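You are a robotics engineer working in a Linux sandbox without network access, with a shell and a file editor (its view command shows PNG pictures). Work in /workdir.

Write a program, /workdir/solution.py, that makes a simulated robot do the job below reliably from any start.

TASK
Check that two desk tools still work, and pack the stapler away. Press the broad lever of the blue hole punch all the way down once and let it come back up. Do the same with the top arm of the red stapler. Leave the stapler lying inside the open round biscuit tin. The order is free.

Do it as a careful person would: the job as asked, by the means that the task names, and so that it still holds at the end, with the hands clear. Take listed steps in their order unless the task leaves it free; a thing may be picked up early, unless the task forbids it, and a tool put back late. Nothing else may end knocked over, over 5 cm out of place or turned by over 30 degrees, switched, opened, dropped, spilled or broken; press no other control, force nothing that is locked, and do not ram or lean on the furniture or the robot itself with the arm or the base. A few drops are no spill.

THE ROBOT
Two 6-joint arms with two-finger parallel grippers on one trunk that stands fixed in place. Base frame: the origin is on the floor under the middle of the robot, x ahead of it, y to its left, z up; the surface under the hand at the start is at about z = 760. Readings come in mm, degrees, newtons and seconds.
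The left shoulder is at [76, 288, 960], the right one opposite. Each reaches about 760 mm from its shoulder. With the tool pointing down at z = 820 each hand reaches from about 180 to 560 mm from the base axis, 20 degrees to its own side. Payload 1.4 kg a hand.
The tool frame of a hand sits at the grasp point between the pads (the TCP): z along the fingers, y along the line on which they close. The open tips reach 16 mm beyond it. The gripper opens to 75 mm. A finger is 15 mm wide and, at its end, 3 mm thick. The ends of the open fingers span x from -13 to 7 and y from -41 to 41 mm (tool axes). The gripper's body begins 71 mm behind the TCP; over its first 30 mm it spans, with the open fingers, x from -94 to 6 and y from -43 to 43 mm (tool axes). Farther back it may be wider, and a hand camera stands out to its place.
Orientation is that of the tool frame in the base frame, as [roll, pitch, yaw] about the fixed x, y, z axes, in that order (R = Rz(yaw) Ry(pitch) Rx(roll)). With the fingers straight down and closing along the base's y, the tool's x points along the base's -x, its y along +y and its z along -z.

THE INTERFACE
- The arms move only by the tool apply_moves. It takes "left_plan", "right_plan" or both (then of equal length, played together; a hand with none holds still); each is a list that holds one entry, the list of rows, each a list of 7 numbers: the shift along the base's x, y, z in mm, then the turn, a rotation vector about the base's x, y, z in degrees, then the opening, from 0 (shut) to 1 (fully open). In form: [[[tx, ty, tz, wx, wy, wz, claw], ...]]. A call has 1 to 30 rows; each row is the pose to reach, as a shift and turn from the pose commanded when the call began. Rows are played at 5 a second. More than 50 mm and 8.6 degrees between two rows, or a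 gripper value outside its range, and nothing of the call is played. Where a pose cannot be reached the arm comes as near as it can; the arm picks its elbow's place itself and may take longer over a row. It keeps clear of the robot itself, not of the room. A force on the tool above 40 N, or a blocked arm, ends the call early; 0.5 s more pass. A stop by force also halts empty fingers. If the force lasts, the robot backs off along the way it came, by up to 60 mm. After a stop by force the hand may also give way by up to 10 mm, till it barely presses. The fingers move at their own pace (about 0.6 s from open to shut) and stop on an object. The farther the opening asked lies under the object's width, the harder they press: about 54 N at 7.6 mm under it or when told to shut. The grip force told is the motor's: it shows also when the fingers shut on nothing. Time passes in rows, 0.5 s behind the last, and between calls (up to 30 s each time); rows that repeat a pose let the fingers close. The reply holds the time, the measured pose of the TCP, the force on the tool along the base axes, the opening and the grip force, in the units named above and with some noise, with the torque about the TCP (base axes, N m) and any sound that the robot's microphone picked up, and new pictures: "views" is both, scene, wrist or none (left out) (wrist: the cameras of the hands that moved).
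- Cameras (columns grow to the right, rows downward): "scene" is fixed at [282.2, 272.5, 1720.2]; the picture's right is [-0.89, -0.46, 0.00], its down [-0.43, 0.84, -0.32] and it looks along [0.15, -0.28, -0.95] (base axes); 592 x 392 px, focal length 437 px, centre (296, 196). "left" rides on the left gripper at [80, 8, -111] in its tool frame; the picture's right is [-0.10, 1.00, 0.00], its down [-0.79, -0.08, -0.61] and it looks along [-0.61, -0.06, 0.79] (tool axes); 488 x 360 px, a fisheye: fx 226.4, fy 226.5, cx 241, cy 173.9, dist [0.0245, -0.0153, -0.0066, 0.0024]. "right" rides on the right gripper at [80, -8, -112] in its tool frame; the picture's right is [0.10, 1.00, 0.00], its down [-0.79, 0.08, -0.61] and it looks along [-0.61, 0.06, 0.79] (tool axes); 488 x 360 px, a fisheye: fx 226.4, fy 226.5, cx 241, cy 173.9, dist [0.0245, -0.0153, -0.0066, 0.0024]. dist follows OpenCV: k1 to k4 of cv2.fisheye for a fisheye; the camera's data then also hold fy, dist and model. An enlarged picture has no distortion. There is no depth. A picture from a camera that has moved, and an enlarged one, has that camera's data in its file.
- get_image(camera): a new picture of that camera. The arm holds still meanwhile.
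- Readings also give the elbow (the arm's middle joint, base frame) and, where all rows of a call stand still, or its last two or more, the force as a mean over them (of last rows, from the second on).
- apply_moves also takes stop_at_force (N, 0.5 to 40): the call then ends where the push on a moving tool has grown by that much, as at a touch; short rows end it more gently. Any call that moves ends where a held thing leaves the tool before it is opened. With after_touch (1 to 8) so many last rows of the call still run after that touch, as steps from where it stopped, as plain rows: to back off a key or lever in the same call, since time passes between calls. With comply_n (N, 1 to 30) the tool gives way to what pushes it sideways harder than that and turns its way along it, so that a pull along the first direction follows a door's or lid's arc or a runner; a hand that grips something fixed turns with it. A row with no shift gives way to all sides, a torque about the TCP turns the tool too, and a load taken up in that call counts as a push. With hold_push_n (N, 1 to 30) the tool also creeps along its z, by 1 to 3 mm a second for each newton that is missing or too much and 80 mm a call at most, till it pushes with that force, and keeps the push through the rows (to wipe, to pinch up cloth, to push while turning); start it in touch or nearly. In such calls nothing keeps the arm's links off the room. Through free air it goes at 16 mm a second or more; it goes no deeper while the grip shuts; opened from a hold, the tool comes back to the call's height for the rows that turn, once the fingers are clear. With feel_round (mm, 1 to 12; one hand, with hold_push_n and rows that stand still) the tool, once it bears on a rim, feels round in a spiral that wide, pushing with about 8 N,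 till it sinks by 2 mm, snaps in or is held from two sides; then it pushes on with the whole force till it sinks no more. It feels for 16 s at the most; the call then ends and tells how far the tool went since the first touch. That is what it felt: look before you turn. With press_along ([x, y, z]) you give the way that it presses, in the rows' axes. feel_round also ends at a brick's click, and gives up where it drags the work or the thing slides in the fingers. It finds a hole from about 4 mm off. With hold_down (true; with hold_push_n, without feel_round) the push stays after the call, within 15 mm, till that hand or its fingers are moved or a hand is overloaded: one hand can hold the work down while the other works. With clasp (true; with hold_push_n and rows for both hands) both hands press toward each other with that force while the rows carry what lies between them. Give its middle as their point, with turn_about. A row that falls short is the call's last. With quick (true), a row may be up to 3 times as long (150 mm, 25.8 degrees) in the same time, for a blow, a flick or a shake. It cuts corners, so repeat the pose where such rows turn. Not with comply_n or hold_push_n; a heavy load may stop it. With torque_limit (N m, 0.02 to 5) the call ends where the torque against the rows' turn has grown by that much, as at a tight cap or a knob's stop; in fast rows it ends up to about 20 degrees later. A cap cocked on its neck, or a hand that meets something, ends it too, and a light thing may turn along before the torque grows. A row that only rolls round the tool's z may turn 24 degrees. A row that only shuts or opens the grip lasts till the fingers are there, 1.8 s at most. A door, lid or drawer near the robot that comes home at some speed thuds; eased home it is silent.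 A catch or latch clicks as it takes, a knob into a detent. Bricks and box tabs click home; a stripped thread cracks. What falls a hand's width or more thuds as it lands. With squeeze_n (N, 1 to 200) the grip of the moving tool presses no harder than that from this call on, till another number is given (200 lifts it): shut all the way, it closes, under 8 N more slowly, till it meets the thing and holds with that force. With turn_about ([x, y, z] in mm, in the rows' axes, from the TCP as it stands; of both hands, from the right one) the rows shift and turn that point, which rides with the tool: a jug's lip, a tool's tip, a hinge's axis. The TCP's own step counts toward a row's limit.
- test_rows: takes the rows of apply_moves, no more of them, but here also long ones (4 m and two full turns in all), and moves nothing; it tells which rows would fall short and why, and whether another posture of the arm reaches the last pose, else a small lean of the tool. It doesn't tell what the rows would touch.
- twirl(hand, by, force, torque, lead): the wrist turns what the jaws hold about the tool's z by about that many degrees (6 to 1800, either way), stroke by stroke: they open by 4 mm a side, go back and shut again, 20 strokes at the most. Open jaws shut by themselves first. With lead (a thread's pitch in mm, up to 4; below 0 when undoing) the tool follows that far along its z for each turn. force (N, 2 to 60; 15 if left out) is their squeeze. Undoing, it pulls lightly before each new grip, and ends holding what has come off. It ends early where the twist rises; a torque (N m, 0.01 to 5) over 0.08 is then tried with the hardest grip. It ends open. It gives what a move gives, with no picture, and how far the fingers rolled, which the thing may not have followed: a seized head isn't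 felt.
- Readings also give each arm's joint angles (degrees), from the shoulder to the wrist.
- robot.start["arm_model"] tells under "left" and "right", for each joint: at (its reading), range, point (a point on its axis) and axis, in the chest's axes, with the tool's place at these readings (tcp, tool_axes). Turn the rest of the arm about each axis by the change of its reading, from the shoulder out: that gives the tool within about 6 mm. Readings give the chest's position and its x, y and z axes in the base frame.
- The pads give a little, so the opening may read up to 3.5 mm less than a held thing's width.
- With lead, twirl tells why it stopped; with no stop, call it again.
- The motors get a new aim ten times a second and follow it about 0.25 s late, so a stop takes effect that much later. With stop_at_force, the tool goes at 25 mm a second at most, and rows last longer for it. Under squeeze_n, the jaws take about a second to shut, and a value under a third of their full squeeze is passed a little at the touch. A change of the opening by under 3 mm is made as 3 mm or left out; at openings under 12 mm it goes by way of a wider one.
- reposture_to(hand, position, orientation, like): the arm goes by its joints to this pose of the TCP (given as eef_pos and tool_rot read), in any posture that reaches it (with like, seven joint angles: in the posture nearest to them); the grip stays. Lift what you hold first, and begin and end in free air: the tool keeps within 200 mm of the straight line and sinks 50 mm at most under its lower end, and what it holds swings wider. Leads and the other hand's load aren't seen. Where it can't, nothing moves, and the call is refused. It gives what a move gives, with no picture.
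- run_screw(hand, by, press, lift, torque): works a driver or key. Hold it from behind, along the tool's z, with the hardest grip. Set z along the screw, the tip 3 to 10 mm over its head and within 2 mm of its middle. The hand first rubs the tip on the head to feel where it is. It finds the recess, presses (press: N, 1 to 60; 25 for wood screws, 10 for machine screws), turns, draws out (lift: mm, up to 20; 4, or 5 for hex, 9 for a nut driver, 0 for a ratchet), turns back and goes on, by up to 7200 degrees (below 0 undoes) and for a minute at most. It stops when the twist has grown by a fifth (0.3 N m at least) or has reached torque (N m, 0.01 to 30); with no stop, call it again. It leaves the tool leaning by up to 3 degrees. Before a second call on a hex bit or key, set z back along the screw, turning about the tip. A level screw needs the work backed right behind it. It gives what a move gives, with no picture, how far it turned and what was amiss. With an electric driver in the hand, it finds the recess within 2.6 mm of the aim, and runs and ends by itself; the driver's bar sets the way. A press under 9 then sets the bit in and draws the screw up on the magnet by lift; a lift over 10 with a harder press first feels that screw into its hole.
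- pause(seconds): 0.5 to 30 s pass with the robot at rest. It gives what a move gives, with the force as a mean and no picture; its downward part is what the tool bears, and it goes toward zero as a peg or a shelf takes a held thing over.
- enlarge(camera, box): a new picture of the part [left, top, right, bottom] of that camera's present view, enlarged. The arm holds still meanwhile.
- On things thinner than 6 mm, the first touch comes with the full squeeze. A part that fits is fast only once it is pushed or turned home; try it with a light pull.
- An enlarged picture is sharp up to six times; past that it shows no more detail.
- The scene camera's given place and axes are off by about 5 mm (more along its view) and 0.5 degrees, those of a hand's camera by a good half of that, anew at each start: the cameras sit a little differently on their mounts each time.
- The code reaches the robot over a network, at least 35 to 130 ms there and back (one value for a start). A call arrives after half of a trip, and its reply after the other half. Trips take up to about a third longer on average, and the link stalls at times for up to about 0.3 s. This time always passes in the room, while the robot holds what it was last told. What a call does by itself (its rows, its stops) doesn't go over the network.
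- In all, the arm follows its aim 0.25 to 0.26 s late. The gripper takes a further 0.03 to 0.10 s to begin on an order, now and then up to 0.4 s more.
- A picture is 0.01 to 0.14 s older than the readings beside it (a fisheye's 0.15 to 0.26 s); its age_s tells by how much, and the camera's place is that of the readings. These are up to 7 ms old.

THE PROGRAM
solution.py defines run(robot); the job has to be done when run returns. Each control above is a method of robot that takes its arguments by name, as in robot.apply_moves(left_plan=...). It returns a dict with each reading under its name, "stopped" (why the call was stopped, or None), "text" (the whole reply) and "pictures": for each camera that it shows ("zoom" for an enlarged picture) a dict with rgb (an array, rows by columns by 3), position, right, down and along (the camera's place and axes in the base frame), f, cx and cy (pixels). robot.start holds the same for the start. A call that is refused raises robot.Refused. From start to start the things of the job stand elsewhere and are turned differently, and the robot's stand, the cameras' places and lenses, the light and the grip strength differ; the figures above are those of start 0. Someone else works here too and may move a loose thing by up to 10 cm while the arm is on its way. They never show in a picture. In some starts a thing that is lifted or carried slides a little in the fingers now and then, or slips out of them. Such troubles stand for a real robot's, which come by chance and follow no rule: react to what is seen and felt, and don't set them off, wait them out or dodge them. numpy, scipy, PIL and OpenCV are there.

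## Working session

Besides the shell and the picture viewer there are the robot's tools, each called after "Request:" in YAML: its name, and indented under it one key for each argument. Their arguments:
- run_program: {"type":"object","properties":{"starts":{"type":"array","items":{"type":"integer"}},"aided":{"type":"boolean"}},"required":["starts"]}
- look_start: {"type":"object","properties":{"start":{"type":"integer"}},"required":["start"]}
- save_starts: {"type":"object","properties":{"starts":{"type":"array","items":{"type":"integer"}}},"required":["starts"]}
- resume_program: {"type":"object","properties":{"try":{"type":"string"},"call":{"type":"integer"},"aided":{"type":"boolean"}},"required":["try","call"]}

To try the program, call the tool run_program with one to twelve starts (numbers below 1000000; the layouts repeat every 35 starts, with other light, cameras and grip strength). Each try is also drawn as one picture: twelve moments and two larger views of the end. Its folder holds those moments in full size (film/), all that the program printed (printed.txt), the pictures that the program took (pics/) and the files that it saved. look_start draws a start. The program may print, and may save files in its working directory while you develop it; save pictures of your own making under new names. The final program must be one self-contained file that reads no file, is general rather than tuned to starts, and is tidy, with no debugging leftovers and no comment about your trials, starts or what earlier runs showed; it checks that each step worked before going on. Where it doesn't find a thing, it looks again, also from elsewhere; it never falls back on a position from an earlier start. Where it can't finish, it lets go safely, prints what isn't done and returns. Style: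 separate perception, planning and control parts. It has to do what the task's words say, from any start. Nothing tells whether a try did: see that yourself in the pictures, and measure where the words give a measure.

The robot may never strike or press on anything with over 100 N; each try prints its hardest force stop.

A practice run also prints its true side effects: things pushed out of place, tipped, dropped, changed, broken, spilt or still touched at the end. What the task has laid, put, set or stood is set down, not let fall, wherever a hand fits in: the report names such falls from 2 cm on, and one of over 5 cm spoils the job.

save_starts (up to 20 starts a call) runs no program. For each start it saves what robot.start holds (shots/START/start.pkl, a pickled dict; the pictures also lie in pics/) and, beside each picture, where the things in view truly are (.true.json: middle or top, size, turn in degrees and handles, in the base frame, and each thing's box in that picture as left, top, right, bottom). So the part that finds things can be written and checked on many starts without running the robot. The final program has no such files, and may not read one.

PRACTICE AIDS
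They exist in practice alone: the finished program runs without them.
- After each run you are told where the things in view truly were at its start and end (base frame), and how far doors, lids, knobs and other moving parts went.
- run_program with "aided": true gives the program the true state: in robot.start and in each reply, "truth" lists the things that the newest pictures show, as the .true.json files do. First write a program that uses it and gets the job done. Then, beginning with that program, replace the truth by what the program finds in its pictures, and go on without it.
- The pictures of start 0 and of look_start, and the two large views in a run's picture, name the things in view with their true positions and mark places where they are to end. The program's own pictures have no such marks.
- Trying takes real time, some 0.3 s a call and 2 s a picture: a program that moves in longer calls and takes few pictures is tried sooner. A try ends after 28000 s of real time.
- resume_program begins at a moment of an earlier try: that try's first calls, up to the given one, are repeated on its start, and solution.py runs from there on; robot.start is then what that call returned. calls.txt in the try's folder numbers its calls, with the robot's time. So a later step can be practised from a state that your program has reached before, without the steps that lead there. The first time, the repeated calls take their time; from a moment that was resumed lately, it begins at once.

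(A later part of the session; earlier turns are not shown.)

Request:
run_program:
  starts: [30,31,32,33,34,1001,2017,3021,4070,5033,6026,7023]

```text
start 30: the program ran to its end; ended at 201 s after 164 calls; force stops 1, the hardest at 40 N; side effects: none; picture: runs/025_start30/film.png
truly, at the start (base frame, mm): hole punch lever middle [480.0, -100.0, 818.0], turned to -0.0 degrees (shut 0.0, open 16.0); stapler arm middle [405.0, -352.0, 801.0], turned to -0.0 degrees (shut 0.0, open 9.0); stapler middle [405.0, -353.0, 776.0], turned 84.0 degrees; biscuit tin middle [444.0, 80.0, 802.0], turned -95.0 degrees; lid middle [470.0, 380.0, 777.0], turned -90.0 degrees; hole punch middle [490.0, -100.0, 779.0], turned -90.0 degrees
truly, at the end (base frame, mm): hole punch lever middle [480.0, -100.0, 818.0], turned to -0.0 degrees (shut 0.0, open 16.0); stapler arm middle [445.0, 83.0, 805.0], turned to -0.0 degrees (shut 0.0, open 9.0); stapler middle [447.0, 84.0, 780.0], turned -139.0 degrees; biscuit tin middle [444.0, 80.0, 802.0], turned -95.0 degrees; lid middle [470.0, 380.0, 777.0], turned -90.0 degrees
truly, parts that move: hole punch lever turns from 0 (shut) to 16 (open) degrees: -0 at the start, -0 to 16 on the way, -0 at the end; stapler arm turns from 0 (shut) to 9 (open) degrees: -0 at the start, -0 to 9 on the way, -0 at the end
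Setback: stopped in row 4 (right hand): the force on the tool passed its limit at 40 N (the readings are from after the stop); the commanded pose is now the measured one.
Done.

start 31: the program ran to its end; ended at 214 s after 163 calls; force stops 0; side effects: none; picture: runs/025_start31/film.png
truly, at the start (base frame, mm): hole punch lever middle [480.0, 0.0, 818.0], turned to -0.0 degrees (shut 0.0, open 16.0); stapler arm middle [506.0, -180.0, 801.0], turned to -0.0 degrees (shut 0.0, open 9.0); stapler middle [505.0, -179.0, 776.0], turned -41.0 degrees; biscuit tin middle [489.0, 206.0, 802.0], turned -83.0 degrees; lid middle [470.0, 480.0, 777.0], turned -90.0 degrees; hole punch middle [490.0, 0.0, 779.0], turned -90.0 degrees; glue pot middle [705.0, 385.0, 783.0], turned -90.0 degrees; bone folder middle [704.0, 202.0, 763.0], turned -78.0 degrees; grey board middle [695.0, -155.0, 761.0], turned -4.0 degrees; ruler middle [680.0, -560.0, 761.0], turned -88.0 degrees; sponge middle [715.0, 530.0, 775.0]; eraser middle [680.0, 10.0, 766.0], turned -65.0 degrees; iron weight middle [828.0, -288.0, 799.0], turned -90.0 degrees; pencil middle [735.0, 25.0, 764.0], turned -96.0 degrees; foil sheet middle [824.0, 365.0, 761.0], its own corners [[776.0, 440.0, 761.0], [773.0, 291.0, 760.0], [873.0, 289.0, 760.0], [875.0, 439.0, 761.0]], 100% lying open
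truly, at the end (base frame, mm): hole punch lever middle [480.0, 0.0, 818.0], turned to -0.0 degrees (shut 0.0, open 16.0); stapler arm middle [494.0, 207.0, 805.0], turned to -0.0 degrees (shut 0.0, open 9.0); stapler middle [496.0, 207.0, 780.0], turned 170.0 degrees; biscuit tin middle [489.0, 206.0, 802.0], turned -83.0 degrees; lid middle [470.0, 480.0, 777.0], turned -90.0 degrees; ruler middle [680.0, -560.0, 761.0], turned -88.0 degrees
truly, parts that move: hole punch lever turns from 0 (shut) to 16 (open) degrees: -0 at the start, -0 to 16 on the way, -0 at the end; stapler arm turns from 0 (shut) to 9 (open) degrees: -0 at the start, -0 to 9 on the way, -0 at the end
Done.

start 32: the program ran to its end; ended at 171 s after 136 calls; force stops 0; side effects: none; picture: runs/025_start32/film.png
truly, at the start (base frame, mm): hole punch lever middle [530.0, -100.0, 818.0], turned to -0.0 degrees (shut 0.0, open 16.0); stapler arm middle [488.0, -253.0, 801.0], turned to -0.0 degrees (shut 0.0, open 9.0); stapler middle [489.0, -253.0, 776.0], turned 159.0 degrees; biscuit tin middle [518.0, 101.0, 802.0], turned -172.0 degrees; lid middle [520.0, 380.0, 777.0], turned -90.0 degrees; hole punch middle [540.0, -100.0, 779.0], turned -90.0 degrees
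truly, at the end (base frame, mm): hole punch lever middle [530.0, -100.0, 818.0], turned to -0.0 degrees (shut 0.0, open 16.0); stapler arm middle [517.0, 102.0, 805.0], turned to -0.0 degrees (shut 0.0, open 9.0); stapler middle [518.0, 103.0, 780.0], turned -140.0 degrees; biscuit tin middle [518.0, 101.0, 802.0], turned -172.0 degrees; lid middle [520.0, 380.0, 777.0], turned -90.0 degrees
truly, parts that move: hole punch lever turns from 0 (shut) to 16 (open) degrees: -0 at the start, -0 to 16 on the way, -0 at the end; stapler arm turns from 0 (shut) to 9 (open) degrees: -0 at the start, -0 to 9 on the way, -0 at the end
Setback: the stapler is not where it was.
Done.

start 33: the program ran to its end; ended at 207 s after 160 calls; force stops 0; side effects: none; picture: runs/025_start33/film.png
truly, at the start (base frame, mm): hole punch lever middle [530.0, -100.0, 818.0], turned to -0.0 degrees (shut 0.0, open 16.0); stapler arm middle [513.0, -398.0, 801.0], turned to -0.0 degrees (shut 0.0, open 9.0); stapler middle [514.0, -399.0, 776.0], turned 149.0 degrees; biscuit tin middle [542.0, 121.0, 802.0], turned -42.0 degrees; lid middle [520.0, 380.0, 777.0], turned -90.0 degrees; hole punch middle [540.0, -100.0, 779.0], turned -90.0 degrees
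truly, at the end (base frame, mm): hole punch lever middle [530.0, -100.0, 818.0], turned to -0.0 degrees (shut 0.0, open 16.0); stapler arm middle [543.0, 120.0, 805.0], turned to -0.0 degrees (shut 0.0, open 9.0); stapler middle [542.0, 120.0, 780.0], turned -20.0 degrees; biscuit tin middle [542.0, 121.0, 802.0], turned -42.0 degrees; lid middle [520.0, 380.0, 777.0], turned -90.0 degrees
truly, parts that move: hole punch lever turns from 0 (shut) to 16 (open) degrees: -0 at the start, -0 to 16 on the way, -0 at the end; stapler arm turns from 0 (shut) to 9 (open) degrees: -0 at the start, -0 to 9 on the way, -0 at the end
Done.

start 34: the program ran to its end; ended at 159 s after 120 calls; force stops 0; side effects: none; picture: runs/025_start34/film.png
truly, at the start (base frame, mm): hole punch lever middle [480.0, -100.0, 818.0], turned to -0.0 degrees (shut 0.0, open 16.0); stapler arm middle [487.0, -295.0, 801.0], turned to -0.0 degrees (shut 0.0, open 9.0); stapler middle [486.0, -296.0, 776.0], turned 51.0 degrees; biscuit tin middle [435.0, 129.0, 802.0], turned 98.0 degrees; lid middle [470.0, 380.0, 777.0], turned -90.0 degrees; hole punch middle [490.0, -100.0, 779.0], turned -90.0 degrees
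truly, at the end (base frame, mm): hole punch lever middle [480.0, -100.0, 818.0], turned to -0.0 degrees (shut 0.0, open 16.0); stapler arm middle [438.0, 132.0, 805.0], turned to -0.0 degrees (shut 0.0, open 9.0); stapler middle [437.0, 131.0, 780.0], turned 51.0 degrees; biscuit tin middle [435.0, 129.0, 802.0], turned 98.0 degrees; lid middle [470.0, 380.0, 777.0], turned -90.0 degrees
truly, parts that move: hole punch lever turns from 0 (shut) to 16 (open) degrees: -0 at the start, -0 to 16 on the way, -0 at the end; stapler arm turns from 0 (shut) to 9 (open) degrees: -0 at the start, -0 to 9 on the way, -0 at the end
Done.

start 1001: the program ran to its end; ended at 235 s after 183 calls; force stops 0; side effects: none; picture: runs/025_start1001/film.png
truly, at the start (base frame, mm): hole punch lever middle [530.0, -100.0, 818.0], turned to -0.0 degrees (shut 0.0, open 16.0); stapler arm middle [567.0, -325.0, 801.0], turned to -0.0 degrees (shut 0.0, open 9.0); stapler middle [568.0, -325.0, 776.0], turned -178.0 degrees; biscuit tin middle [578.0, 122.0, 802.0], turned -81.0 degrees; lid middle [520.0, 380.0, 777.0], turned -90.0 degrees; hole punch middle [540.0, -100.0, 779.0], turned -90.0 degrees; glue pot middle [755.0, 285.0, 783.0], turned -90.0 degrees; grey board middle [745.0, -255.0, 761.0], turned -4.0 degrees; sponge middle [765.0, 430.0, 775.0]; eraser middle [730.0, -90.0, 766.0], turned -65.0 degrees; bone folder middle [754.0, 102.0, 763.0], turned -78.0 degrees
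truly, at the end (base frame, mm): hole punch lever middle [530.0, -100.0, 818.0], turned to -0.0 degrees (shut 0.0, open 16.0); stapler arm middle [583.0, 124.0, 805.0], turned to -0.0 degrees (shut 0.0, open 9.0); stapler middle [581.0, 124.0, 780.0], turned -19.0 degrees; biscuit tin middle [578.0, 122.0, 802.0], turned -81.0 degrees; lid middle [520.0, 380.0, 777.0], turned -90.0 degrees
truly, parts that move: hole punch lever turns from 0 (shut) to 16 (open) degrees: -0 at the start, -0 to 16 on the way, -0 at the end; stapler arm turns from 0 (shut) to 9 (open) degrees: -0 at the start, -0 to 9 on the way, -0 at the end; fifth signature turns from 0 (shut) to 175 (open) degrees: -0 at the start, -0 to -0 on the way, -0 at the end; third signature turns from 0 (shut) to 175 (open) degrees: -0 at the start, -0 to -0 on the way, -0 at the end; fourth signature turns from 0 (shut) to 175 (open) degrees: -0 at the start, -0 to -0 on the way, -0 at the end; front board turns from 90 (shut) to 0 (open) degrees: 0 at the start, 0 to 0 on the way, 0 at the end
Setback: the stapler is not where it was.
Done.

start 2017: the program ran to its end; ended at 152 s after 121 calls; force stops 0; side effects: none; picture: runs/025_start2017/film.png
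truly, at the start (base frame, mm): hole punch lever middle [430.0, -100.0, 818.0], turned to -0.0 degrees (shut 0.0, open 16.0); stapler arm middle [497.0, -285.0, 801.0], turned to -0.0 degrees (shut 0.0, open 9.0); stapler middle [497.0, -286.0, 776.0], turned 86.0 degrees; biscuit tin middle [409.0, 92.0, 802.0], turned -106.0 degrees; lid middle [420.0, 380.0, 777.0], turned -90.0 degrees; hole punch middle [440.0, -100.0, 779.0], turned -90.0 degrees; glue pot middle [655.0, 285.0, 783.0], turned -90.0 degrees
truly, at the end (base frame, mm): hole punch lever middle [430.0, -100.0, 818.0], turned to -0.0 degrees (shut 0.0, open 16.0); stapler arm middle [410.0, 94.0, 805.0], turned to -0.0 degrees (shut 0.0, open 9.0); stapler middle [410.0, 93.0, 780.0], turned 50.0 degrees; biscuit tin middle [409.0, 92.0, 802.0], turned -106.0 degrees; lid middle [420.0, 380.0, 777.0], turned -90.0 degrees; cotton rag middle [646.0, 574.0, 770.0], its own corners [[684.0, 618.0, 761.0], [737.0, 554.0, 761.0], [581.0, 493.0, 761.0], [607.0, 601.0, 765.0]], 64% lying open; sponge middle [665.0, 430.0, 775.0]; ruler middle [630.0, -660.0, 761.0], turned -88.0 degrees
truly, parts that move: hole punch lever turns from 0 (shut) to 16 (open) degrees: -0 at the start, -0 to 16 on the way, -0 at the end; stapler arm turns from 0 (shut) to 9 (open) degrees: -0 at the start, -0 to 9 on the way, -0 at the end; fifth signature turns from 0 (shut) to 175 (open) degrees: -0 at the start, -0 to -0 on the way, -0 at the end; third signature turns from 0 (shut) to 175 (open) degrees: -0 at the start, -0 to -0 on the way, -0 at the end
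Done.

start 3021: the program ran to its end; ended at 150 s after 120 calls; force stops 0; side effects: none; picture: runs/025_start3021/film.png
truly, at the start (base frame, mm): hole punch lever middle [430.0, -50.0, 818.0], turned to -0.0 degrees (shut 0.0, open 16.0); stapler arm middle [411.0, -281.0, 801.0], turned to -0.0 degrees (shut 0.0, open 9.0); stapler middle [412.0, -282.0, 776.0], turned 113.0 degrees; biscuit tin middle [427.0, 151.0, 802.0], turned -174.0 degrees; lid middle [420.0, 430.0, 777.0], turned -90.0 degrees; hole punch middle [440.0, -50.0, 779.0], turned -90.0 degrees; glue pot middle [655.0, 335.0, 783.0], turned -90.0 degrees
truly, at the end (base frame, mm): hole punch lever middle [430.0, -50.0, 818.0], turned to -0.0 degrees (shut 0.0, open 16.0); stapler arm middle [426.0, 152.0, 805.0], turned to -0.0 degrees (shut 0.0, open 9.0); stapler middle [427.0, 153.0, 780.0], turned -130.0 degrees; biscuit tin middle [427.0, 151.0, 802.0], turned -174.0 degrees; lid middle [420.0, 430.0, 777.0], turned -90.0 degrees; ruler middle [630.0, -610.0, 761.0], turned -88.0 degrees; cotton rag middle [646.0, 624.0, 770.0], its own corners [[684.0, 668.0, 761.0], [737.0, 604.0, 761.0], [581.0, 543.0, 761.0], [607.0, 651.0, 765.0]], 64% lying open
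truly, parts that move: hole punch lever turns from 0 (shut) to 16 (open) degrees: -0 at the start, -0 to 16 on the way, -0 at the end; stapler arm turns from 0 (shut) to 9 (open) degrees: -0 at the start, -0 to 9 on the way, -0 at the end
Done.

start 4070: the program ran to its end; ended at 275 s after 213 calls; force stops 0; side effects: none; picture: runs/025_start4070/film.png
truly, at the start (base frame, mm): hole punch lever middle [480.0, 0.0, 818.0], turned to -0.0 degrees (shut 0.0, open 16.0); stapler arm middle [546.0, -143.0, 801.0], turned to -0.0 degrees (shut 0.0, open 9.0); stapler middle [545.0, -144.0, 776.0], turned 57.0 degrees; biscuit tin middle [474.0, 208.0, 802.0], turned -35.0 degrees; hole punch middle [490.0, 0.0, 779.0], turned -90.0 degrees; grey board middle [695.0, -155.0, 761.0], turned -4.0 degrees; ruler middle [680.0, -560.0, 761.0], turned -88.0 degrees; eraser middle [680.0, 10.0, 766.0], turned -65.0 degrees; iron weight middle [828.0, -288.0, 799.0], turned -90.0 degrees
truly, at the end (base frame, mm): hole punch lever middle [480.0, 0.0, 818.0], turned to -0.0 degrees (shut 0.0, open 16.0); stapler arm middle [486.0, 207.0, 805.0], turned to -0.0 degrees (shut 0.0, open 9.0); stapler middle [487.0, 206.0, 780.0], turned 169.0 degrees; biscuit tin middle [474.0, 208.0, 802.0], turned -35.0 degrees; lid middle [470.0, 480.0, 777.0], turned -90.0 degrees; ruler middle [680.0, -560.0, 761.0], turned -88.0 degrees
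truly, parts that move: hole punch lever turns from 0 (shut) to 16 (open) degrees: -0 at the start, -0 to 16 on the way, -0 at the end; stapler arm turns from 0 (shut) to 9 (open) degrees: -0 at the start, -0 to 9 on the way, -0 at the end; third signature turns from 0 (shut) to 175 (open) degrees: -0 at the start, -0 to -0 on the way, -0 at the end; fourth signature turns from 0 (shut) to 175 (open) degrees: -0 at the start, -0 to -0 on the way, -0 at the end; fifth signature turns from 0 (shut) to 175 (open) degrees: -0 at the start, -0 to -0 on the way, -0 at the end
Setback: the right hand has come down on something.
Setback: the stapler is not where it was.
Done.

start 5033: the program ran to its end; ended at 279 s after 214 calls; force stops 0; side effects: none; picture: runs/025_start5033/film.png
truly, at the start (base frame, mm): hole punch lever middle [480.0, -50.0, 818.0], turned to -0.0 degrees (shut 0.0, open 16.0); stapler arm middle [540.0, -246.0, 801.0], turned to -0.0 degrees (shut 0.0, open 9.0); stapler middle [540.0, -247.0, 776.0], turned 91.0 degrees; biscuit tin middle [471.0, 198.0, 802.0], turned 86.0 degrees; lid middle [470.0, 430.0, 777.0], turned -90.0 degrees; hole punch middle [490.0, -50.0, 779.0], turned -90.0 degrees; glue pot middle [705.0, 335.0, 783.0], turned -90.0 degrees; grey board middle [695.0, -205.0, 761.0], turned -4.0 degrees; bone folder middle [704.0, 152.0, 763.0], turned -78.0 degrees; sponge middle [715.0, 480.0, 775.0]; eraser middle [680.0, -40.0, 766.0], turned -65.0 degrees; ruler middle [680.0, -610.0, 761.0], turned -88.0 degrees; foil sheet middle [824.0, 315.0, 761.0], its own corners [[776.0, 390.0, 761.0], [773.0, 241.0, 760.0], [873.0, 239.0, 760.0], [875.0, 389.0, 761.0]], 100% lying open; iron weight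 middle [828.0, -338.0, 799.0], turned -90.0 degrees
truly, at the end (base frame, mm): hole punch lever middle [480.0, -50.0, 818.0], turned to -0.0 degrees (shut 0.0, open 16.0); stapler arm middle [474.0, 199.0, 805.0], turned to -0.0 degrees (shut 0.0, open 9.0); stapler middle [475.0, 199.0, 780.0], turned 171.0 degrees; biscuit tin middle [471.0, 198.0, 802.0], turned 85.0 degrees; lid middle [470.0, 430.0, 777.0], turned -90.0 degrees
truly, parts that move: hole punch lever turns from 0 (shut) to 16 (open) degrees: -0 at the start, -0 to 16 on the way, -0 at the end; stapler arm turns from 0 (shut) to 9 (open) degrees: -0 at the start, -0 to 9 on the way, -0 at the end; fifth signature turns from 0 (shut) to 175 (open) degrees: -0 at the start, -0 to -0 on the way, -0 at the end; third signature turns from 0 (shut) to 175 (open) degrees: -0 at the start, -0 to -0 on the way, -0 at the end; fourth signature turns from 0 (shut) to 175 (open) degrees: -0 at the start, -0 to -0 on the way, -0 at the end
Setback: the stapler is not where it was.
Done.

start 6026: the program ran to its end; ended at 166 s after 124 calls; force stops 0; side effects: none; picture: runs/025_start6026/film.png
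truly, at the start (base frame, mm): hole punch lever middle [530.0, -100.0, 818.0], turned to -0.0 degrees (shut 0.0, open 16.0); stapler arm middle [445.0, -271.0, 801.0], turned to -0.0 degrees (shut 0.0, open 9.0); stapler middle [446.0, -270.0, 776.0], turned -112.0 degrees; biscuit tin middle [488.0, 132.0, 802.0], turned -69.0 degrees; lid middle [520.0, 380.0, 777.0], turned -90.0 degrees; hole punch middle [540.0, -100.0, 779.0], turned -90.0 degrees
truly, at the end (base frame, mm): hole punch lever middle [530.0, -100.0, 818.0], turned to -0.0 degrees (shut 0.0, open 16.0); stapler arm middle [488.0, 134.0, 805.0], turned to -0.0 degrees (shut 0.0, open 9.0); stapler middle [489.0, 135.0, 780.0], turned -130.0 degrees; biscuit tin middle [488.0, 132.0, 802.0], turned -69.0 degrees; lid middle [520.0, 380.0, 777.0], turned -90.0 degrees
truly, parts that move: hole punch lever turns from 0 (shut) to 16 (open) degrees: -0 at the start, -0 to 16 on the way, -0 at the end; stapler arm turns from 0 (shut) to 9 (open) degrees: -0 at the start, -0 to 9 on the way, -0 at the end
Done.

start 7023: the program ran to its end; ended at 207 s after 159 calls; force stops 0; side effects: none; picture: runs/025_start7023/film.png
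truly, at the start (base frame, mm): hole punch lever middle [480.0, 0.0, 818.0], turned to -0.0 degrees (shut 0.0, open 16.0); stapler arm middle [511.0, -275.0, 801.0], turned to -0.0 degrees (shut 0.0, open 9.0); stapler middle [510.0, -274.0, 776.0], turned -52.0 degrees; biscuit tin middle [467.0, 224.0, 802.0], turned -128.0 degrees; lid middle [470.0, 480.0, 777.0], turned -90.0 degrees; hole punch middle [490.0, 0.0, 779.0], turned -90.0 degrees; glue pot middle [705.0, 385.0, 783.0], turned -90.0 degrees; bone folder middle [704.0, 202.0, 763.0], turned -78.0 degrees; grey board middle [695.0, -155.0, 761.0], turned -4.0 degrees; ruler middle [680.0, -560.0, 761.0], turned -88.0 degrees; sponge middle [715.0, 530.0, 775.0]; eraser middle [680.0, 10.0, 766.0], turned -65.0 degrees; iron weight middle [828.0, -288.0, 799.0], turned -90.0 degrees
truly, at the end (base frame, mm): hole punch lever middle [480.0, 0.0, 818.0], turned to -0.0 degrees (shut 0.0, open 16.0); stapler arm middle [471.0, 226.0, 805.0], turned to -0.0 degrees (shut 0.0, open 9.0); stapler middle [472.0, 226.0, 780.0], turned 169.0 degrees; biscuit tin middle [467.0, 224.0, 802.0], turned -128.0 degrees; lid middle [470.0, 480.0, 777.0], turned -90.0 degrees; ruler middle [680.0, -560.0, 761.0], turned -88.0 degrees
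truly, parts that move: hole punch lever turns from 0 (shut) to 16 (open) degrees: -0 at the start, -0 to 16 on the way, -0 at the end; stapler arm turns from 0 (shut) to 9 (open) degrees: -0 at the start, -0 to 9 on the way, -0 at the end
Done.
```

```bash
cd /workdir; md5sum solution.py; ls runs | tail -30; cat runs/025_start30/calls.txt | head -150; cat runs/025_start30/printed.txt
```

```text
4a925fa99b58dfc1dde049ddef3551e4  solution.py
018_start81
018_start82
018_start83
018_start84
018_start85
018_start86
018_start87
023_start20
023_start21
023_start22
023_start23
023_start24
023_start25
023_start26
023_start27
023_start28
023_start29
024_start28
025_start1001
025_start2017
025_start30
025_start3021
025_start31
025_start32
025_start33
025_start34
025_start4070
025_start5033
025_start6026
025_start7023
1 2.4 s apply_moves
2 4.7 s apply_moves
3 4.8 s get_image
4 4.8 s enlarge
5 5.2 s enlarge
6 7.3 s apply_moves
7 10.9 s apply_moves
8 11.9 s pause
9 12.0 s get_image
10 13.2 s apply_moves
11 14.3 s apply_moves
12 15.4 s pause
13 15.5 s get_image
14 16.7 s apply_moves
15 17.8 s apply_moves
16 19.4 s apply_moves
17 20.7 s apply_moves
18 21.9 s apply_moves
19 22.9 s pause
20 23.0 s get_image
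21 24.4 s apply_moves
22 25.8 s apply_moves
23 27.3 s apply_moves
24 28.9 s apply_moves
25 30.1 s apply_moves
26 31.7 s apply_moves
27 33.2 s apply_moves
28 36.6 s apply_moves
29 36.7 s get_image
30 36.7 s enlarge
31 37.1 s enlarge
32 39.5 s apply_moves
33 43.0 s apply_moves
34 44.1 s pause
35 44.1 s get_image
36 45.4 s apply_moves
37 46.5 s apply_moves
38 47.7 s apply_moves
39 48.7 s pause
40 48.8 s get_image
41 50.0 s apply_moves
42 51.8 s apply_moves
43 53.1 s apply_moves
44 54.3 s apply_moves
45 55.3 s pause
46 55.4 s get_image
47 56.8 s apply_moves
48 58.1 s apply_moves
49 59.7 s apply_moves
50 61.2 s apply_moves
51 62.8 s apply_moves
52 64.4 s apply_moves
53 67.7 s apply_moves
54 69.3 s apply_moves
55 71.0 s apply_moves
56 72.1 s pause
57 72.1 s get_image
58 75.8 s apply_moves
59 75.9 s get_image
60 75.9 s enlarge
61 76.3 s enlarge
62 78.1 s apply_moves
63 80.9 s apply_moves
64 81.9 s pause
65 82.0 s get_image
66 83.2 s apply_moves
67 84.4 s apply_moves
68 85.5 s apply_moves
69 86.6 s pause
70 86.6 s get_image
71 87.8 s apply_moves
72 89.0 s apply_moves
73 90.1 s apply_moves
74 91.7 s apply_moves
75 93.0 s apply_moves
76 94.2 s apply_moves
77 95.3 s apply_moves
78 96.4 s pause
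79 96.5 s get_image
80 97.9 s apply_moves
81 99.2 s apply_moves
82 100.6 s apply_moves
83 101.9 s apply_moves
84 103.3 s apply_moves
85 104.7 s apply_moves
86 107.4 s apply_moves
87 109.0 s apply_moves
88 110.7 s apply_moves
89 111.8 s pause
90 111.8 s get_image
91 114.7 s apply_moves
92 114.7 s get_image
93 114.8 s enlarge
94 115.2 s enlarge
95 118.8 s apply_moves
96 121.7 s apply_moves
97 122.8 s pause
98 122.8 s get_image
99 124.0 s apply_moves
100 125.2 s apply_moves
101 126.4 s apply_moves
102 127.4 s pause
103 127.5 s get_image
104 128.7 s apply_moves
105 129.8 s apply_moves
106 131.0 s apply_moves
107 132.8 s apply_moves
108 133.8 s pause
109 133.9 s get_image
110 135.7 s apply_moves
111 136.8 s apply_moves
112 138.0 s apply_moves
113 139.1 s pause
114 139.1 s get_image
115 140.3 s apply_moves
116 142.1 s apply_moves
117 143.1 s pause
118 143.2 s get_image
119 144.8 s apply_moves
120 146.1 s apply_moves
121 147.3 s apply_moves
122 148.3 s pause
123 148.4 s get_image
124 150.6 s apply_moves
125 151.8 s apply_moves
126 152.9 s apply_moves
127 154.0 s pause
128 154.0 s get_image
129 159.0 s apply_moves
130 159.8 s apply_moves
131 160.9 s apply_moves
132 162.1 s apply_moves
133 163.2 s apply_moves
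134 164.3 s pause
135 164.3 s get_image
136 166.0 s apply_moves
137 167.2 s apply_moves
138 168.3 s apply_moves
139 169.3 s pause
140 169.4 s get_image
141 171.3 s apply_moves
142 172.3 s pause
143 172.4 s get_image
144 174.7 s apply_moves
145 175.9 s apply_moves
146 177.3 s apply_moves
147 178.3 s pause
148 178.4 s get_image
149 180.3 s apply_moves
150 181.6 s apply_moves
Setback: stopped in row 4 (right hand): the force on the tool passed its limit at 40 N (the readings are from after the stop); the commanded pose is now the measured one.
Done.
```

```bash
cd /workdir; cat src/d2_job.py
```

```text
class Approach:
    """Guides a hand to a resting tool by its camera, and notices if the tool is moved."""

    STAYED_PUT = 14.0  # two sightings of a tool that has not moved lie closer than this

    def __init__(self, arm, placed, leeway):
        self.arm, self.placed, self.leeway = arm, placed, leeway
        self.seen = Sighting(NO_CHANGE, placed.pose, 0.0)

    def look(self, expected, change, limit):
        seen = sight_tool(self.arm.view(), expected, self.arm.pivot, RESTING_SPREAD, change)
        if (seen is None or np.linalg.norm((seen.change - change)[:2]) > limit
                or abs(seen.change[5]) > self.leeway / 4):
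            raise Trouble(f"the {self.placed.tool.name} is not where it was")
        return seen

    def hover(self, target, height, opening=CLEAR_OPENING):
        """Bring the open hand `height` above a target. Returns the target as the arm reads it."""
        self.arm.set_opening(opening)
        self.arm.travel_to(backed(target, height + 15.0))
        for limit in (self.leeway, self.STAYED_PUT):
            self.seen = self.look(self.placed, self.seen.change, limit)
            self.arm.align(self.seen)
            self.arm.settle_at(backed(self.arm.corrected(target), height))
        return self.arm.corrected(target)

    def confirm(self):
        self.look(Placed(self.placed.tool, self.seen.pose), NO_CHANGE, self.STAYED_PUT)

    def lever_is_up(self):
        """Whether the tool, where it was last seen, looks more like released than pressed."""
        view, tool = self.arm.view(), self.placed.tool
        up, down = (sight_tool(view, Placed(shape, self.seen.pose), self.arm.pivot, UNMOVED_SPREAD)
                    for shape in (tool, tool.pressed()))
        return down is None or (up is not None and up.misfit < down.misfit)


def push_lever(arm, placed, touch):
    """Push harder step by step until the lever is at its stop, then let it up.

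    Returns whether it was heard or felt to go its whole way.
    """
    motions = placed.pose @ placed.tool.lever_motion(np.linspace(0.0, 1.0, 9))
    arc = transform(motions, [placed.tool.press_point])[:, 0]
    arc -= arc[0]
    stroke = -arc[-1, 2]

    def push(force, depth):
        shift = [*(np.interp(depth, -arc[:, 2], arc[:, axis]) for axis in (0, 1)), -depth]
        arm.line_to(shifted(touch, shift), GENTLE, lift=-force)
        return touch[2, 3] - arm.pose[2, 3]

    depth, heard, felt = push(2.0, 0.0), False, False
    bottom = stroke + min(depth, 0.0)
    for force in np.linspace(6.0, GREATEST_PUSH, 7):
        depth = push(force, min(depth, stroke + 10.0))
        note("  push", force, depth, np.array(arm.reply[arm.hand + "_force"]), (place_of(arm.pose) - place_of(touch))[:2], turn_between(touch, arm.pose), TRUTH(placed.tool))
        if heard or depth > stroke + 22.0:
            break
        heard = depth > 0.5 * stroke and "thud" in arm.reply["text"]
        felt = depth > bottom and arm.upward_force > GREATEST_PUSH - 7.0
    push(0.0, 0.0)
    return heard or felt


class Carry:
    """Takes the stapler, carries it and sets it down, watching how it sits in the fingers."""

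    def __init__(self, arm, layout, transfer):
        self.arm, self.layout, self.transfer = arm, layout, transfer
        self.stapler = layout.stapler.tool
        self.grip = self.first_grip = transfer.grip

    def run(self, leeway):
        self.take(leeway)
        origin = self.arm.pose @ np.linalg.inv(self.grip)
        try:
            self.bring()
            if self.transfer.into_tin:
                self.enter_tin()
        except Trouble as trouble:
            note("TROUBLE in carry", trouble, self.arm.opening, TRUTH(None))
            self.put_back(origin @ self.grip)
            raise
        self.set_down(self.hand_at(self.transfer.goal))

    def take(self, leeway):
        """Go down astride the stapler, looking on the way, and grip it."""
        arm, upright = self.arm, self.stapler.upright
        approach = Approach(arm, self.layout.stapler, leeway)
        target = approach.hover(self.layout.stapler.pose @ self.grip, 55.0,
                                CLEAR_OPENING if upright else FULL_OPENING)
        arm.line_to(backed(target, 27.0), GENTLE)
        approach.confirm()
        arm.settle_at(target, GENTLE)
        approach.confirm()
        # A hard grip on a stapler that lies on its side would work its lever.
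        arm.set_opening(44.0 if upright else 60.0, rows=2)
        arm.set_opening(0.0, rows=5, squeeze_n=200 if upright else 18)
        note("closed", arm.opening, place_of(arm.pose) - place_of(target), turn_between(target, arm.pose))
        self.check_grip()
        self.first_grip = self.grip
        arm.lift, arm.lead = STAPLER_WEIGHT, np.zeros(6)

    def check_grip(self):
        """See how the stapler sits in the fingers now. Returns the view past it."""
        view, hand = self.arm.view(), self.arm.pose
        if not self.arm.grips:
            raise Trouble("the stapler is not in the fingers")
        view.hide([finger_sections(self.arm.opening).reshape(-1, 3)], hand)
        planned = Placed(self.stapler, hand @ np.linalg.inv(self.transfer.grip), on_table=False)
        seen = sight_tool(view, planned, hand, HELD_SPREAD)
        if seen is None:
            raise Trouble("the stapler does not sit well in the fingers")
        self.grip = np.linalg.inv(seen.pose) @ hand
        note("held", place_of(self.grip) - place_of(self.transfer.grip), self.arm.opening, TRUTH(None))
        view.hide([self.stapler.corners], seen.pose)
        return view

    def hand_at(self, poses):
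        return self.arm.corrected(carrying_poses(self.arm.chain, self.stapler, poses, self.grip))

    def lift_to(self, pose, speed):
        """Lift the stapler over its old place, and make sure that it has not slid down."""
        self.arm.settle_at(self.hand_at(pose), speed)
        self.check_grip()
        if self.grip[2, 3] > self.first_grip[2, 3] + 10.0:
            raise Trouble("the stapler has slid down in the fingers")

    def bring(self):
        way = plan_carry(self.arm.chain, self.layout, self.transfer)
        lifted = raised(self.layout.stapler.pose, LOW_CARRY)
        self.lift_to(lifted, GENTLE)
        if distance(lifted, way[0]) > 1.0:
            self.lift_to(way[0], STEADY)
        self.arm.follow(self.hand_at(way), STEADY)
        self.arm.settle_at(self.hand_at(way[-1]))

    def enter_tin(self):
        """Centre the stapler over the tin, and lower it past the rim while the tin stays put."""
        arm, change = self.arm, NO_CHANGE
        for height in (TIN_HEIGHT + 30.0, TIN_HEIGHT + 14.0, 45.0):
            seen = sight_tin(self.check_grip(), self.layout.tin, arm.pivot, change)
            if seen is None or (change.any() and np.linalg.norm((seen.change - change)[:2]) > 15.0):
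                raise Trouble("the tin is not where it was")
            change = seen.change
            arm.offset = change[:3]
            arm.settle_at(self.hand_at(raised(self.transfer.goal, height)), GENTLE)
        self.check_grip()

    def set_down(self, rest):
        """Lower the stapler until the surface bears it, then release it and rise."""
        arm = self.arm
        arm.settle_at(raised(rest, 14.0), GENTLE)
        stalls = 0
        while stalls < 2:
            height = arm.pose[2, 3] - rest[2, 3]
            if height < -35.0:
                raise Trouble("nothing bears the stapler")
            arm.line_to(raised(rest, height - 8.0), GENTLE, lift=STAPLER_WEIGHT - 4.0 * stalls)
            stalls = stalls + 1 if arm.pose[2, 3] - rest[2, 3] > height - 3.0 else 0
            note("  lower", height, arm.pose[2, 3] - rest[2, 3], arm.upward_force, TRUTH(None))
        arm.line_to(raised(rest, height), GENTLE, lift=0.0)
        width = arm.opening
        arm.set_opening(width + 9.0, rows=3)
        arm.set_opening(min(width + 24.0, FULL_OPENING), rows=2)
        note("released", TRUTH(None))
        arm.line_to(raised(rest, 70.0), 70.0)

    def put_back(self, rest):
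        """Return the stapler to where it was taken, if it is still in the fingers."""
        arm = self.arm
        arm.set_opening(0.0)
        if arm.grips:
            if np.linalg.norm((place_of(rest) - place_of(arm.pose))[:2]) > 25.0:
                above = raised(rest, HIGH_CARRY)
                arm.settle_at(raised(arm.target, above[2, 3] - arm.target[2, 3]))
                arm.travel_to(above, STEADY)
            self.set_down(rest)


class Job:
    """Carries out the task, checking each step and repeating those that fail."""

    ATTEMPTS = 7

    def __init__(self, robot):
        self.robot = robot
        self.arms = {hand: Arm(robot, hand) for hand in HANDS}
        self.chains = {hand: arm.chain for hand, arm in self.arms.items()}
        self.came_back = {}  # for each tool that has been pressed

    def close_up(self, scene, kind):
        """Locate a tool in an enlarged part of the scene picture."""
        patch = patch_anywhere(scene, kind)
        if patch is None:
            return None
        middle = np.argwhere(patch).mean(0)[::-1]
        half = 110.0 * scene.scale_at(scene.at_height(middle, LEVER_HEIGHT))
        box = np.concatenate([np.maximum(middle - half, 0), np.minimum(middle + half, scene.size)])
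        reply = self.robot.enlarge(camera="scene", box=box.astype(int).tolist())
        return locate_tool(View(reply["pictures"]["zoom"]), kind)

    def lookouts(self):
        """Views of the table from above, by each hand's camera in turn."""
        for arm in self.arms.values():
            for pose in plan_lookouts(arm.chain):
                arm.travel_to(pose)
                yield arm.view()
            arm.park()

    def survey(self):
        """Find the things with the scene camera, and with the hands' cameras those it misses."""
        self.park()
        scene = View(self.robot.get_image(camera="scene")["pictures"]["scene"])
        punch, stapler = self.close_up(scene, PUNCH), self.close_up(scene, STAPLER)
        tin = locate_tin(scene)
        views = self.lookouts()
        while punch is None or stapler is None or tin is None:
            view = next(views, None)
            if view is None:
                raise Trouble("the hole punch, the stapler or the tin is nowhere to be seen")
            punch = punch or locate_tool(view, PUNCH)
            stapler = stapler or locate_tool(view, STAPLER)
            tin = locate_tin(view) if tin is None else tin
        self.park()
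        note("survey", [np.r_[p[:2, 3], yaw_of(p)] for p in (punch.pose, stapler.pose, tin)], stapler.tool.upright)
        return Layout(scene, punch, stapler, tin)

    def park(self):
        for arm in self.arms.values():
            arm.park()

    def press(self, kind, leeway):
        """Press a tool's lever, unless that has been done. Returns whether it came back up."""
        if kind not in self.came_back:
            layout = self.survey()
            placed = layout.punch if kind is PUNCH else layout.stapler
            hand, touch = plan_press(self.chains, layout, placed)
            arm = self.arms[hand]
            approach = Approach(arm, placed, leeway)
            touch = approach.hover(touch, 25.0)
            arm.set_opening(PRESS_OPENING)
            arm.settle_at(raised(touch, 10.0), GENTLE)
            approach.confirm()
            if not push_lever(arm, placed, touch):
                raise Trouble(f"the {kind.name} did not go all the way down")
            self.came_back[kind] = True
            arm.line_to(raised(touch, 45.0))
            arm.set_opening(CLEAR_OPENING)
            self.came_back[kind] = approach.lever_is_up()
        return self.came_back[kind]

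    def pack(self, leeway):
        """Move the stapler until it is seen in the tin."""
        for _ in range(4):
            layout = self.survey()
            if layout.stapler_in_tin():
                return True
            transfer = plan_transfer(self.chains, layout)
            Carry(self.arms[transfer.hand], layout, transfer).run(leeway)
        raise Trouble("the stapler is still not in the tin")

    def attempt(self, step, *arguments):
        """Try a step a few times, trusting the hand's camera more each time."""
        for failures in range(self.ATTEMPTS):
            try:
                return step(*arguments, leeway=36.0 + 7.0 * failures)
            except (Trouble, self.robot.Refused) as trouble:
                print(f"Setback: {trouble}.")
                note("SETBACK", trouble)
                for arm in self.arms.values():
                    arm.withdraw()
        return False


def run(robot):
    job = Job(robot)
    results = {
        "pressing the hole punch and letting it come back up": job.attempt(job.press, PUNCH),
        "pressing the stapler and letting it come back up": job.attempt(job.press, STAPLER),
        "putting the stapler into the tin": job.attempt(job.pack),
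    }
    with suppress(Trouble):
        job.park()
    undone = [step for step, done in results.items() if not done]
    print("Not done: " + "; ".join(undone) + "." if undone else "Done.")
```

```bash
cd /workdir; cat src/d1_arm.py; cat src/a_common.py
```

```text
# =============================================================================
# Control
# =============================================================================

ROWS_PER_SECOND = 5
ROWS_PER_CALL = 22
TRAVEL_Z = TABLE_Z + 170.0
STAPLER_WEIGHT = 3.0
FAST, STEADY, GENTLE = 210.0, 110.0, 50.0  # mm/s


def paced(way, speed):
    """One pose for each row along closely spaced poses, starting and ending softly."""
    turns = turn_between(way[:-1], way[1:])
    shifts = np.diff(place_of(way), axis=0)
    lengths = np.maximum(np.linalg.norm(shifts, axis=1) * ROWS_PER_SECOND / speed,
                         np.linalg.norm(turns, axis=1) / min(8.0, speed / 15.0)) + 1e-6
    marks = np.concatenate([[0.0], np.cumsum(lengths)])
    paces = np.array([0.4, *[1.0] * int(marks[-1]), 0.5, 0.15])
    stations = np.interp(np.cumsum(paces) / paces.sum() * marks[-1], marks, np.arange(len(way)))
    index = np.minimum(stations.astype(int), len(way) - 2)
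    share = (stations - index)[:, None]
    return turned(shifted(way[index], share * shifts[index]), share * turns[index])


class Arm:
    """Moves one arm with soft joints, and keeps its last command and readings."""

    def __init__(self, robot, hand):
        self.robot, self.hand = robot, hand
        self.chain = Chain(robot.start["arm_model"][hand], np.array(robot.start["chest position"]))
        self.reply = robot.start
        self.target = self.aim = self.pose  # where the hand is wanted, and the command for that
        self.aimed_opening = min(self.opening, FULL_OPENING)
        self.lift = 0.0  # the upward force that the hand exerts
        self.lead = np.zeros(6)  # by how much the command leads each joint against friction
        self.offset, self.twist = np.zeros(3), np.zeros(3)  # of the readings against the layout

    @property
    def pose(self):
        rotation = euler("xyz", *self.reply[f"{self.hand}_tool_rot"])
        return make_pose(self.reply[f"{self.hand}_eef_pos"], rotation)

    @property
    def pivot(self):
        return make_pose(place_of(self.pose))

    @property
    def opening(self):
        return self.reply[f"{self.hand}_opening"]

    @property
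    def grips(self):
        return self.aimed_opening == 0.0 and self.opening > 20.0

    @property
    def upward_force(self):
        return self.reply[f"{self.hand}_force"][2]

    def view(self):
        self.reply = self.robot.pause(seconds=0.5)
        view = View(self.robot.get_image(camera=self.hand)["pictures"][self.hand])
        view.hide(finger_parts(self.opening), self.pose)
        return view

    def align(self, sighting):
        """Take over what the hand's camera has shown about the errors of the readings."""
        self.offset = sighting.change[:3]
        self.twist = euler("Z", -self.chain.bearing(place_of(self.pose))) @ sighting.change[3:]

    def corrected(self, pose):
        """What the arm reads when its hand is truly at a pose in the layout."""
        twist = euler("Z", self.chain.bearing(place_of(pose))) @ self.twist
        return turned(shifted(pose, self.offset), twist)

    def play(self, aims, **options):
        """Command one row for each pose, in a single call."""
        rows = np.column_stack([place_of(aims) - place_of(self.aim), turn_between(self.aim, aims),
                                np.full(len(aims), self.aimed_opening / FULL_OPENING)])
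        try:
            self.reply = self.robot.apply_moves(**{f"{self.hand}_plan": [rows.tolist()]}, **options)
        except self.robot.Refused as refusal:
            raise Trouble(f"a move of the {self.hand} arm was refused: {refusal}") from refusal
        stopped = self.reply["stopped"]
        last_row = re.search(r"out of reach.*?row (\d+)", self.reply["text"])
        self.aim = self.pose if stopped else aims[int(last_row[1]) - 1 if last_row else -1]
        if stopped or distance(self.aim, aims[-1]) > 1.0:
            self.target, self.lift, self.lead = self.pose, 0.0, np.zeros(6)
            raise Trouble(stopped or f"the {self.hand} arm cannot go on along its way")

    def set_opening(self, opening, rows=4, **options):
        self.aimed_opening = opening
        self.play(np.array([self.aim] * rows), **options)

    def follow(self, way, speed, lift=None):
        """Go along closely spaced poses, while the hand's upward force changes to `lift`."""
        way = self.chain.within_reach(way)
        lifts = np.linspace(self.lift, self.lift if lift is None else lift, len(way))
        angles = self.chain.angles(way)
        aims = self.chain.pose(angles + self.lead + lifts[:, None] * self.chain.give(angles))
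        aims = paced(np.concatenate([[self.aim], aims]), speed)
        for first in range(0, len(aims), ROWS_PER_CALL):
            self.play(aims[first:first + ROWS_PER_CALL])
        self.target, self.lift = way[-1], lifts[-1]

    def line_to(self, pose, speed=STEADY, lift=None):
        self.follow(between(self.target, pose), speed, lift)

    def travel_to(self, pose, speed=FAST):
        """Go up, over everything on the table, and down to a pose."""
        def rise_from(end):
            return self.chain.within_reach(between(end, raised(end, max(0, TRAVEL_Z - end[2, 3]))))

        up, down = rise_from(self.target), rise_from(pose)
        self.lead = np.zeros(6)
        self.follow(np.concatenate([up, self.chain.joint_way(up[-1], down[-1]), down[::-1]]), speed)

    def settle_at(self, pose, speed=STEADY):
        """Go straight to a pose and make up for the joints' friction."""
        for _ in range(3):
            self.line_to(pose, speed)
            miss = place_of(pose) - place_of(self.pose)
            note("  miss", miss, self.lead)
            if (np.abs(miss) < [2.0, 2.0, 3.5]).all():
                return
            if miss[2] < -5.0 and self.upward_force > 10.0:
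                raise Trouble(f"the {self.hand} hand has come down on something")
            lag = self.chain.angles(self.target) - self.chain.angles(self.pose)
            self.lead = np.clip(self.lead + 0.8 * lag, -2.5, 2.5)
        if np.linalg.norm(miss) > 18.0:
            raise Trouble(f"something is in the {self.hand} hand's way")

    def withdraw(self):
        """Let go, and rise until the hand hangs free, whatever the last command was."""
        if self.grips:
            with suppress(Trouble):
                self.set_opening(FULL_OPENING)
        for _ in range(6):
            if self.pose[2, 3] < TRAVEL_Z - 40.0:
                with suppress(Trouble):
                    self.line_to(raised(self.target, 50.0))
        if distance(self.aim, self.pose) > 35.0:
            self.target = self.aim = self.pose

    def park(self):
        """Fold the arm to its own side, out of the scene camera's view of the work."""
        rest = self.chain.pose([np.sign(self.chain.base[1]) * 40.0, 0.0, 92.0, 70.0, 0.0, 0.0])
        if distance(self.target, rest) > 30.0:
            self.travel_to(rest)


"""Test the hole punch and the stapler, and leave the stapler in the biscuit tin.

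The scene camera finds the things; a hand's camera then finds them again from
close by, relative to the fingers, just before each touch. Where no single arm
reaches both the stapler and the tin, one arm sets it down for the other.
Lengths are in mm, angles in degrees, forces in N; poses are 4 x 4 matrices.
"""
import re
from contextlib import suppress
from dataclasses import dataclass, replace
from itertools import product

import cv2
import numpy as np
from scipy import ndimage
from scipy.optimize import least_squares
from scipy.spatial.transform import Rotation

HANDS = ("left", "right")
TABLE_Z = 760.0
FULL_OPENING = 75.0
TIN_RADIUS, TIN_HEIGHT, TIN_FLOOR = 97.5, 85.0, 4.0
WORK_AREA = np.array([[170.0, -620.0], [790.0, 620.0]])  # least and greatest x and y


class Trouble(Exception):
    """A step of the job did not work."""


# =============================================================================
# Geometry
# =============================================================================

def euler(order, *angles):
    angles = np.stack(np.broadcast_arrays(*angles), -1).astype(float)
    turns = Rotation.from_euler(order, angles.reshape(-1, len(order)), degrees=True)
    return turns.as_matrix().reshape(angles.shape[:-1] + (3, 3))


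def turn_matrix(vector):
    vector = np.asarray(vector, float)
    turns = Rotation.from_rotvec(vector.reshape(-1, 3), degrees=True)
    return turns.as_matrix().reshape(vector.shape[:-1] + (3, 3))


def turn_between(start, end):
    """The rotation vector, about the base axes, from one pose to another."""
    turn = end[..., :3, :3] @ np.swapaxes(start[..., :3, :3], -1, -2)
    return Rotation.from_matrix(turn).as_rotvec(degrees=True)


def make_pose(position, rotation=np.eye(3)):
    position = np.asarray(position, float)
    pose = np.zeros(np.broadcast_shapes(position.shape[:-1], rotation.shape[:-2]) + (4, 4))
    pose[..., :3, :3], pose[..., :3, 3], pose[..., 3, 3] = rotation, position, 1.0
    return pose


def table_pose(x, y, yaw=0.0, height=0.0):
    position = np.stack(np.broadcast_arrays(x, y, TABLE_Z + height), -1)
    return make_pose(position, euler("Z", yaw))


def tool_pose(position, heading, tilt):
    """Fingers down, then leant by `tilt` toward `heading`; they close across it."""
    return make_pose(position, euler("ZY", heading, 180.0 - np.asarray(tilt)))


def place_of(pose):
    return pose[..., :3, 3]


def yaw_of(pose):
    return np.degrees(np.arctan2(pose[..., 1, 0], pose[..., 0, 0]))


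def wrapped(angle):
    return (angle + 180.0) % 360.0 - 180.0


def shifted(pose, shift):
    return make_pose(place_of(pose) + shift, pose[..., :3, :3])


def raised(pose, height):
    return shifted(pose, np.multiply.outer(height, [0.0, 0.0, 1.0]))


def backed(pose, height):
    """A hand's pose drawn back along its fingers until it is `height` higher."""
    return shifted(pose, height * pose[:3, 2] / pose[2, 2])


def turned(pose, vector):
    return make_pose(place_of(pose), turn_matrix(vector) @ pose[..., :3, :3])


def transform(pose, points):
    return np.asarray(points) @ np.swapaxes(pose[..., :3, :3], -1, -2) + pose[..., None, :3, 3]


def distance(one, other):
    return np.linalg.norm(place_of(one) - place_of(other), axis=-1)


def between(start, end, count=25):
    """Poses on the straight way from one pose to another, both included."""
    share = np.linspace(0.0, 1.0, count)[:, None]
    line = shifted(start, share * (place_of(end) - place_of(start)))
    return turned(line, share * turn_between(start, end))


def unit(vectors):
    return vectors / (np.linalg.norm(vectors, axis=-1, keepdims=True) + 1e-9)
```

```bash
cd /workdir; ls runs/025_start30 runs/025_start30/pics runs/025_start30/film; wc -l runs/025_start30/calls.txt; sed -n 150,260p runs/025_start30/calls.txt
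```

```text
runs/025_start30:
calls.txt
film
film.png
pics
printed.txt
solution.py

runs/025_start30/film:
00_0s.png
01_17s.png
02_33s.png
03_49s.png
04_68s.png
05_81s.png
06_98s.png
07_115s.png
08_136s.png
09_160s.png
10_187s.png
11_201s.png

runs/025_start30/pics:
000_left.json
000_left.png
000_right.json
000_right.png
000_scene.json
000_scene.png
003_scene.json
003_scene.png
004_zoom.json
004_zoom.png
005_zoom.json
005_zoom.png
010_right.json
010_right.png
014_right.json
014_right.png
023_right.json
023_right.png
034_scene.json
034_scene.png
035_zoom.json
035_zoom.png
036_zoom.json
036_zoom.png
041_right.json
041_right.png
047_right.json
047_right.png
054_right.json
054_right.png
067_right.json
067_right.png
070_scene.json
070_scene.png
071_zoom.json
071_zoom.png
072_zoom.json
072_zoom.png
077_right.json
077_right.png
083_right.json
083_right.png
093_right.json
093_right.png
107_right.json
107_right.png
109_scene.json
109_scene.png
110_zoom.json
110_zoom.png
111_zoom.json
111_zoom.png
116_right.json
116_right.png
121_right.json
121_right.png
128_right.json
128_right.png
134_right.json
134_right.png
139_right.json
139_right.png
144_right.json
144_right.png
150_right.json
150_right.png
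158_right.json
158_right.png
164_right.json
164_right.png
167_right.json
167_right.png
173_right.json
173_right.png
189_scene.json
189_scene.png
190_zoom.json
190_zoom.png
191_zoom.json
191_zoom.png
164 runs/025_start30/calls.txt
150 181.6 s apply_moves
151 182.8 s apply_moves
152 183.9 s apply_moves
153 185.1 s apply_moves
154 186.6 s apply_moves
155 188.2 s apply_moves
156 189.8 s apply_moves
157 191.1 s apply_moves
158 192.5 s apply_moves
159 193.6 s apply_moves
160 195.6 s apply_moves
161 200.3 s apply_moves
162 200.4 s get_image
163 200.5 s enlarge
164 200.8 s enlarge
```

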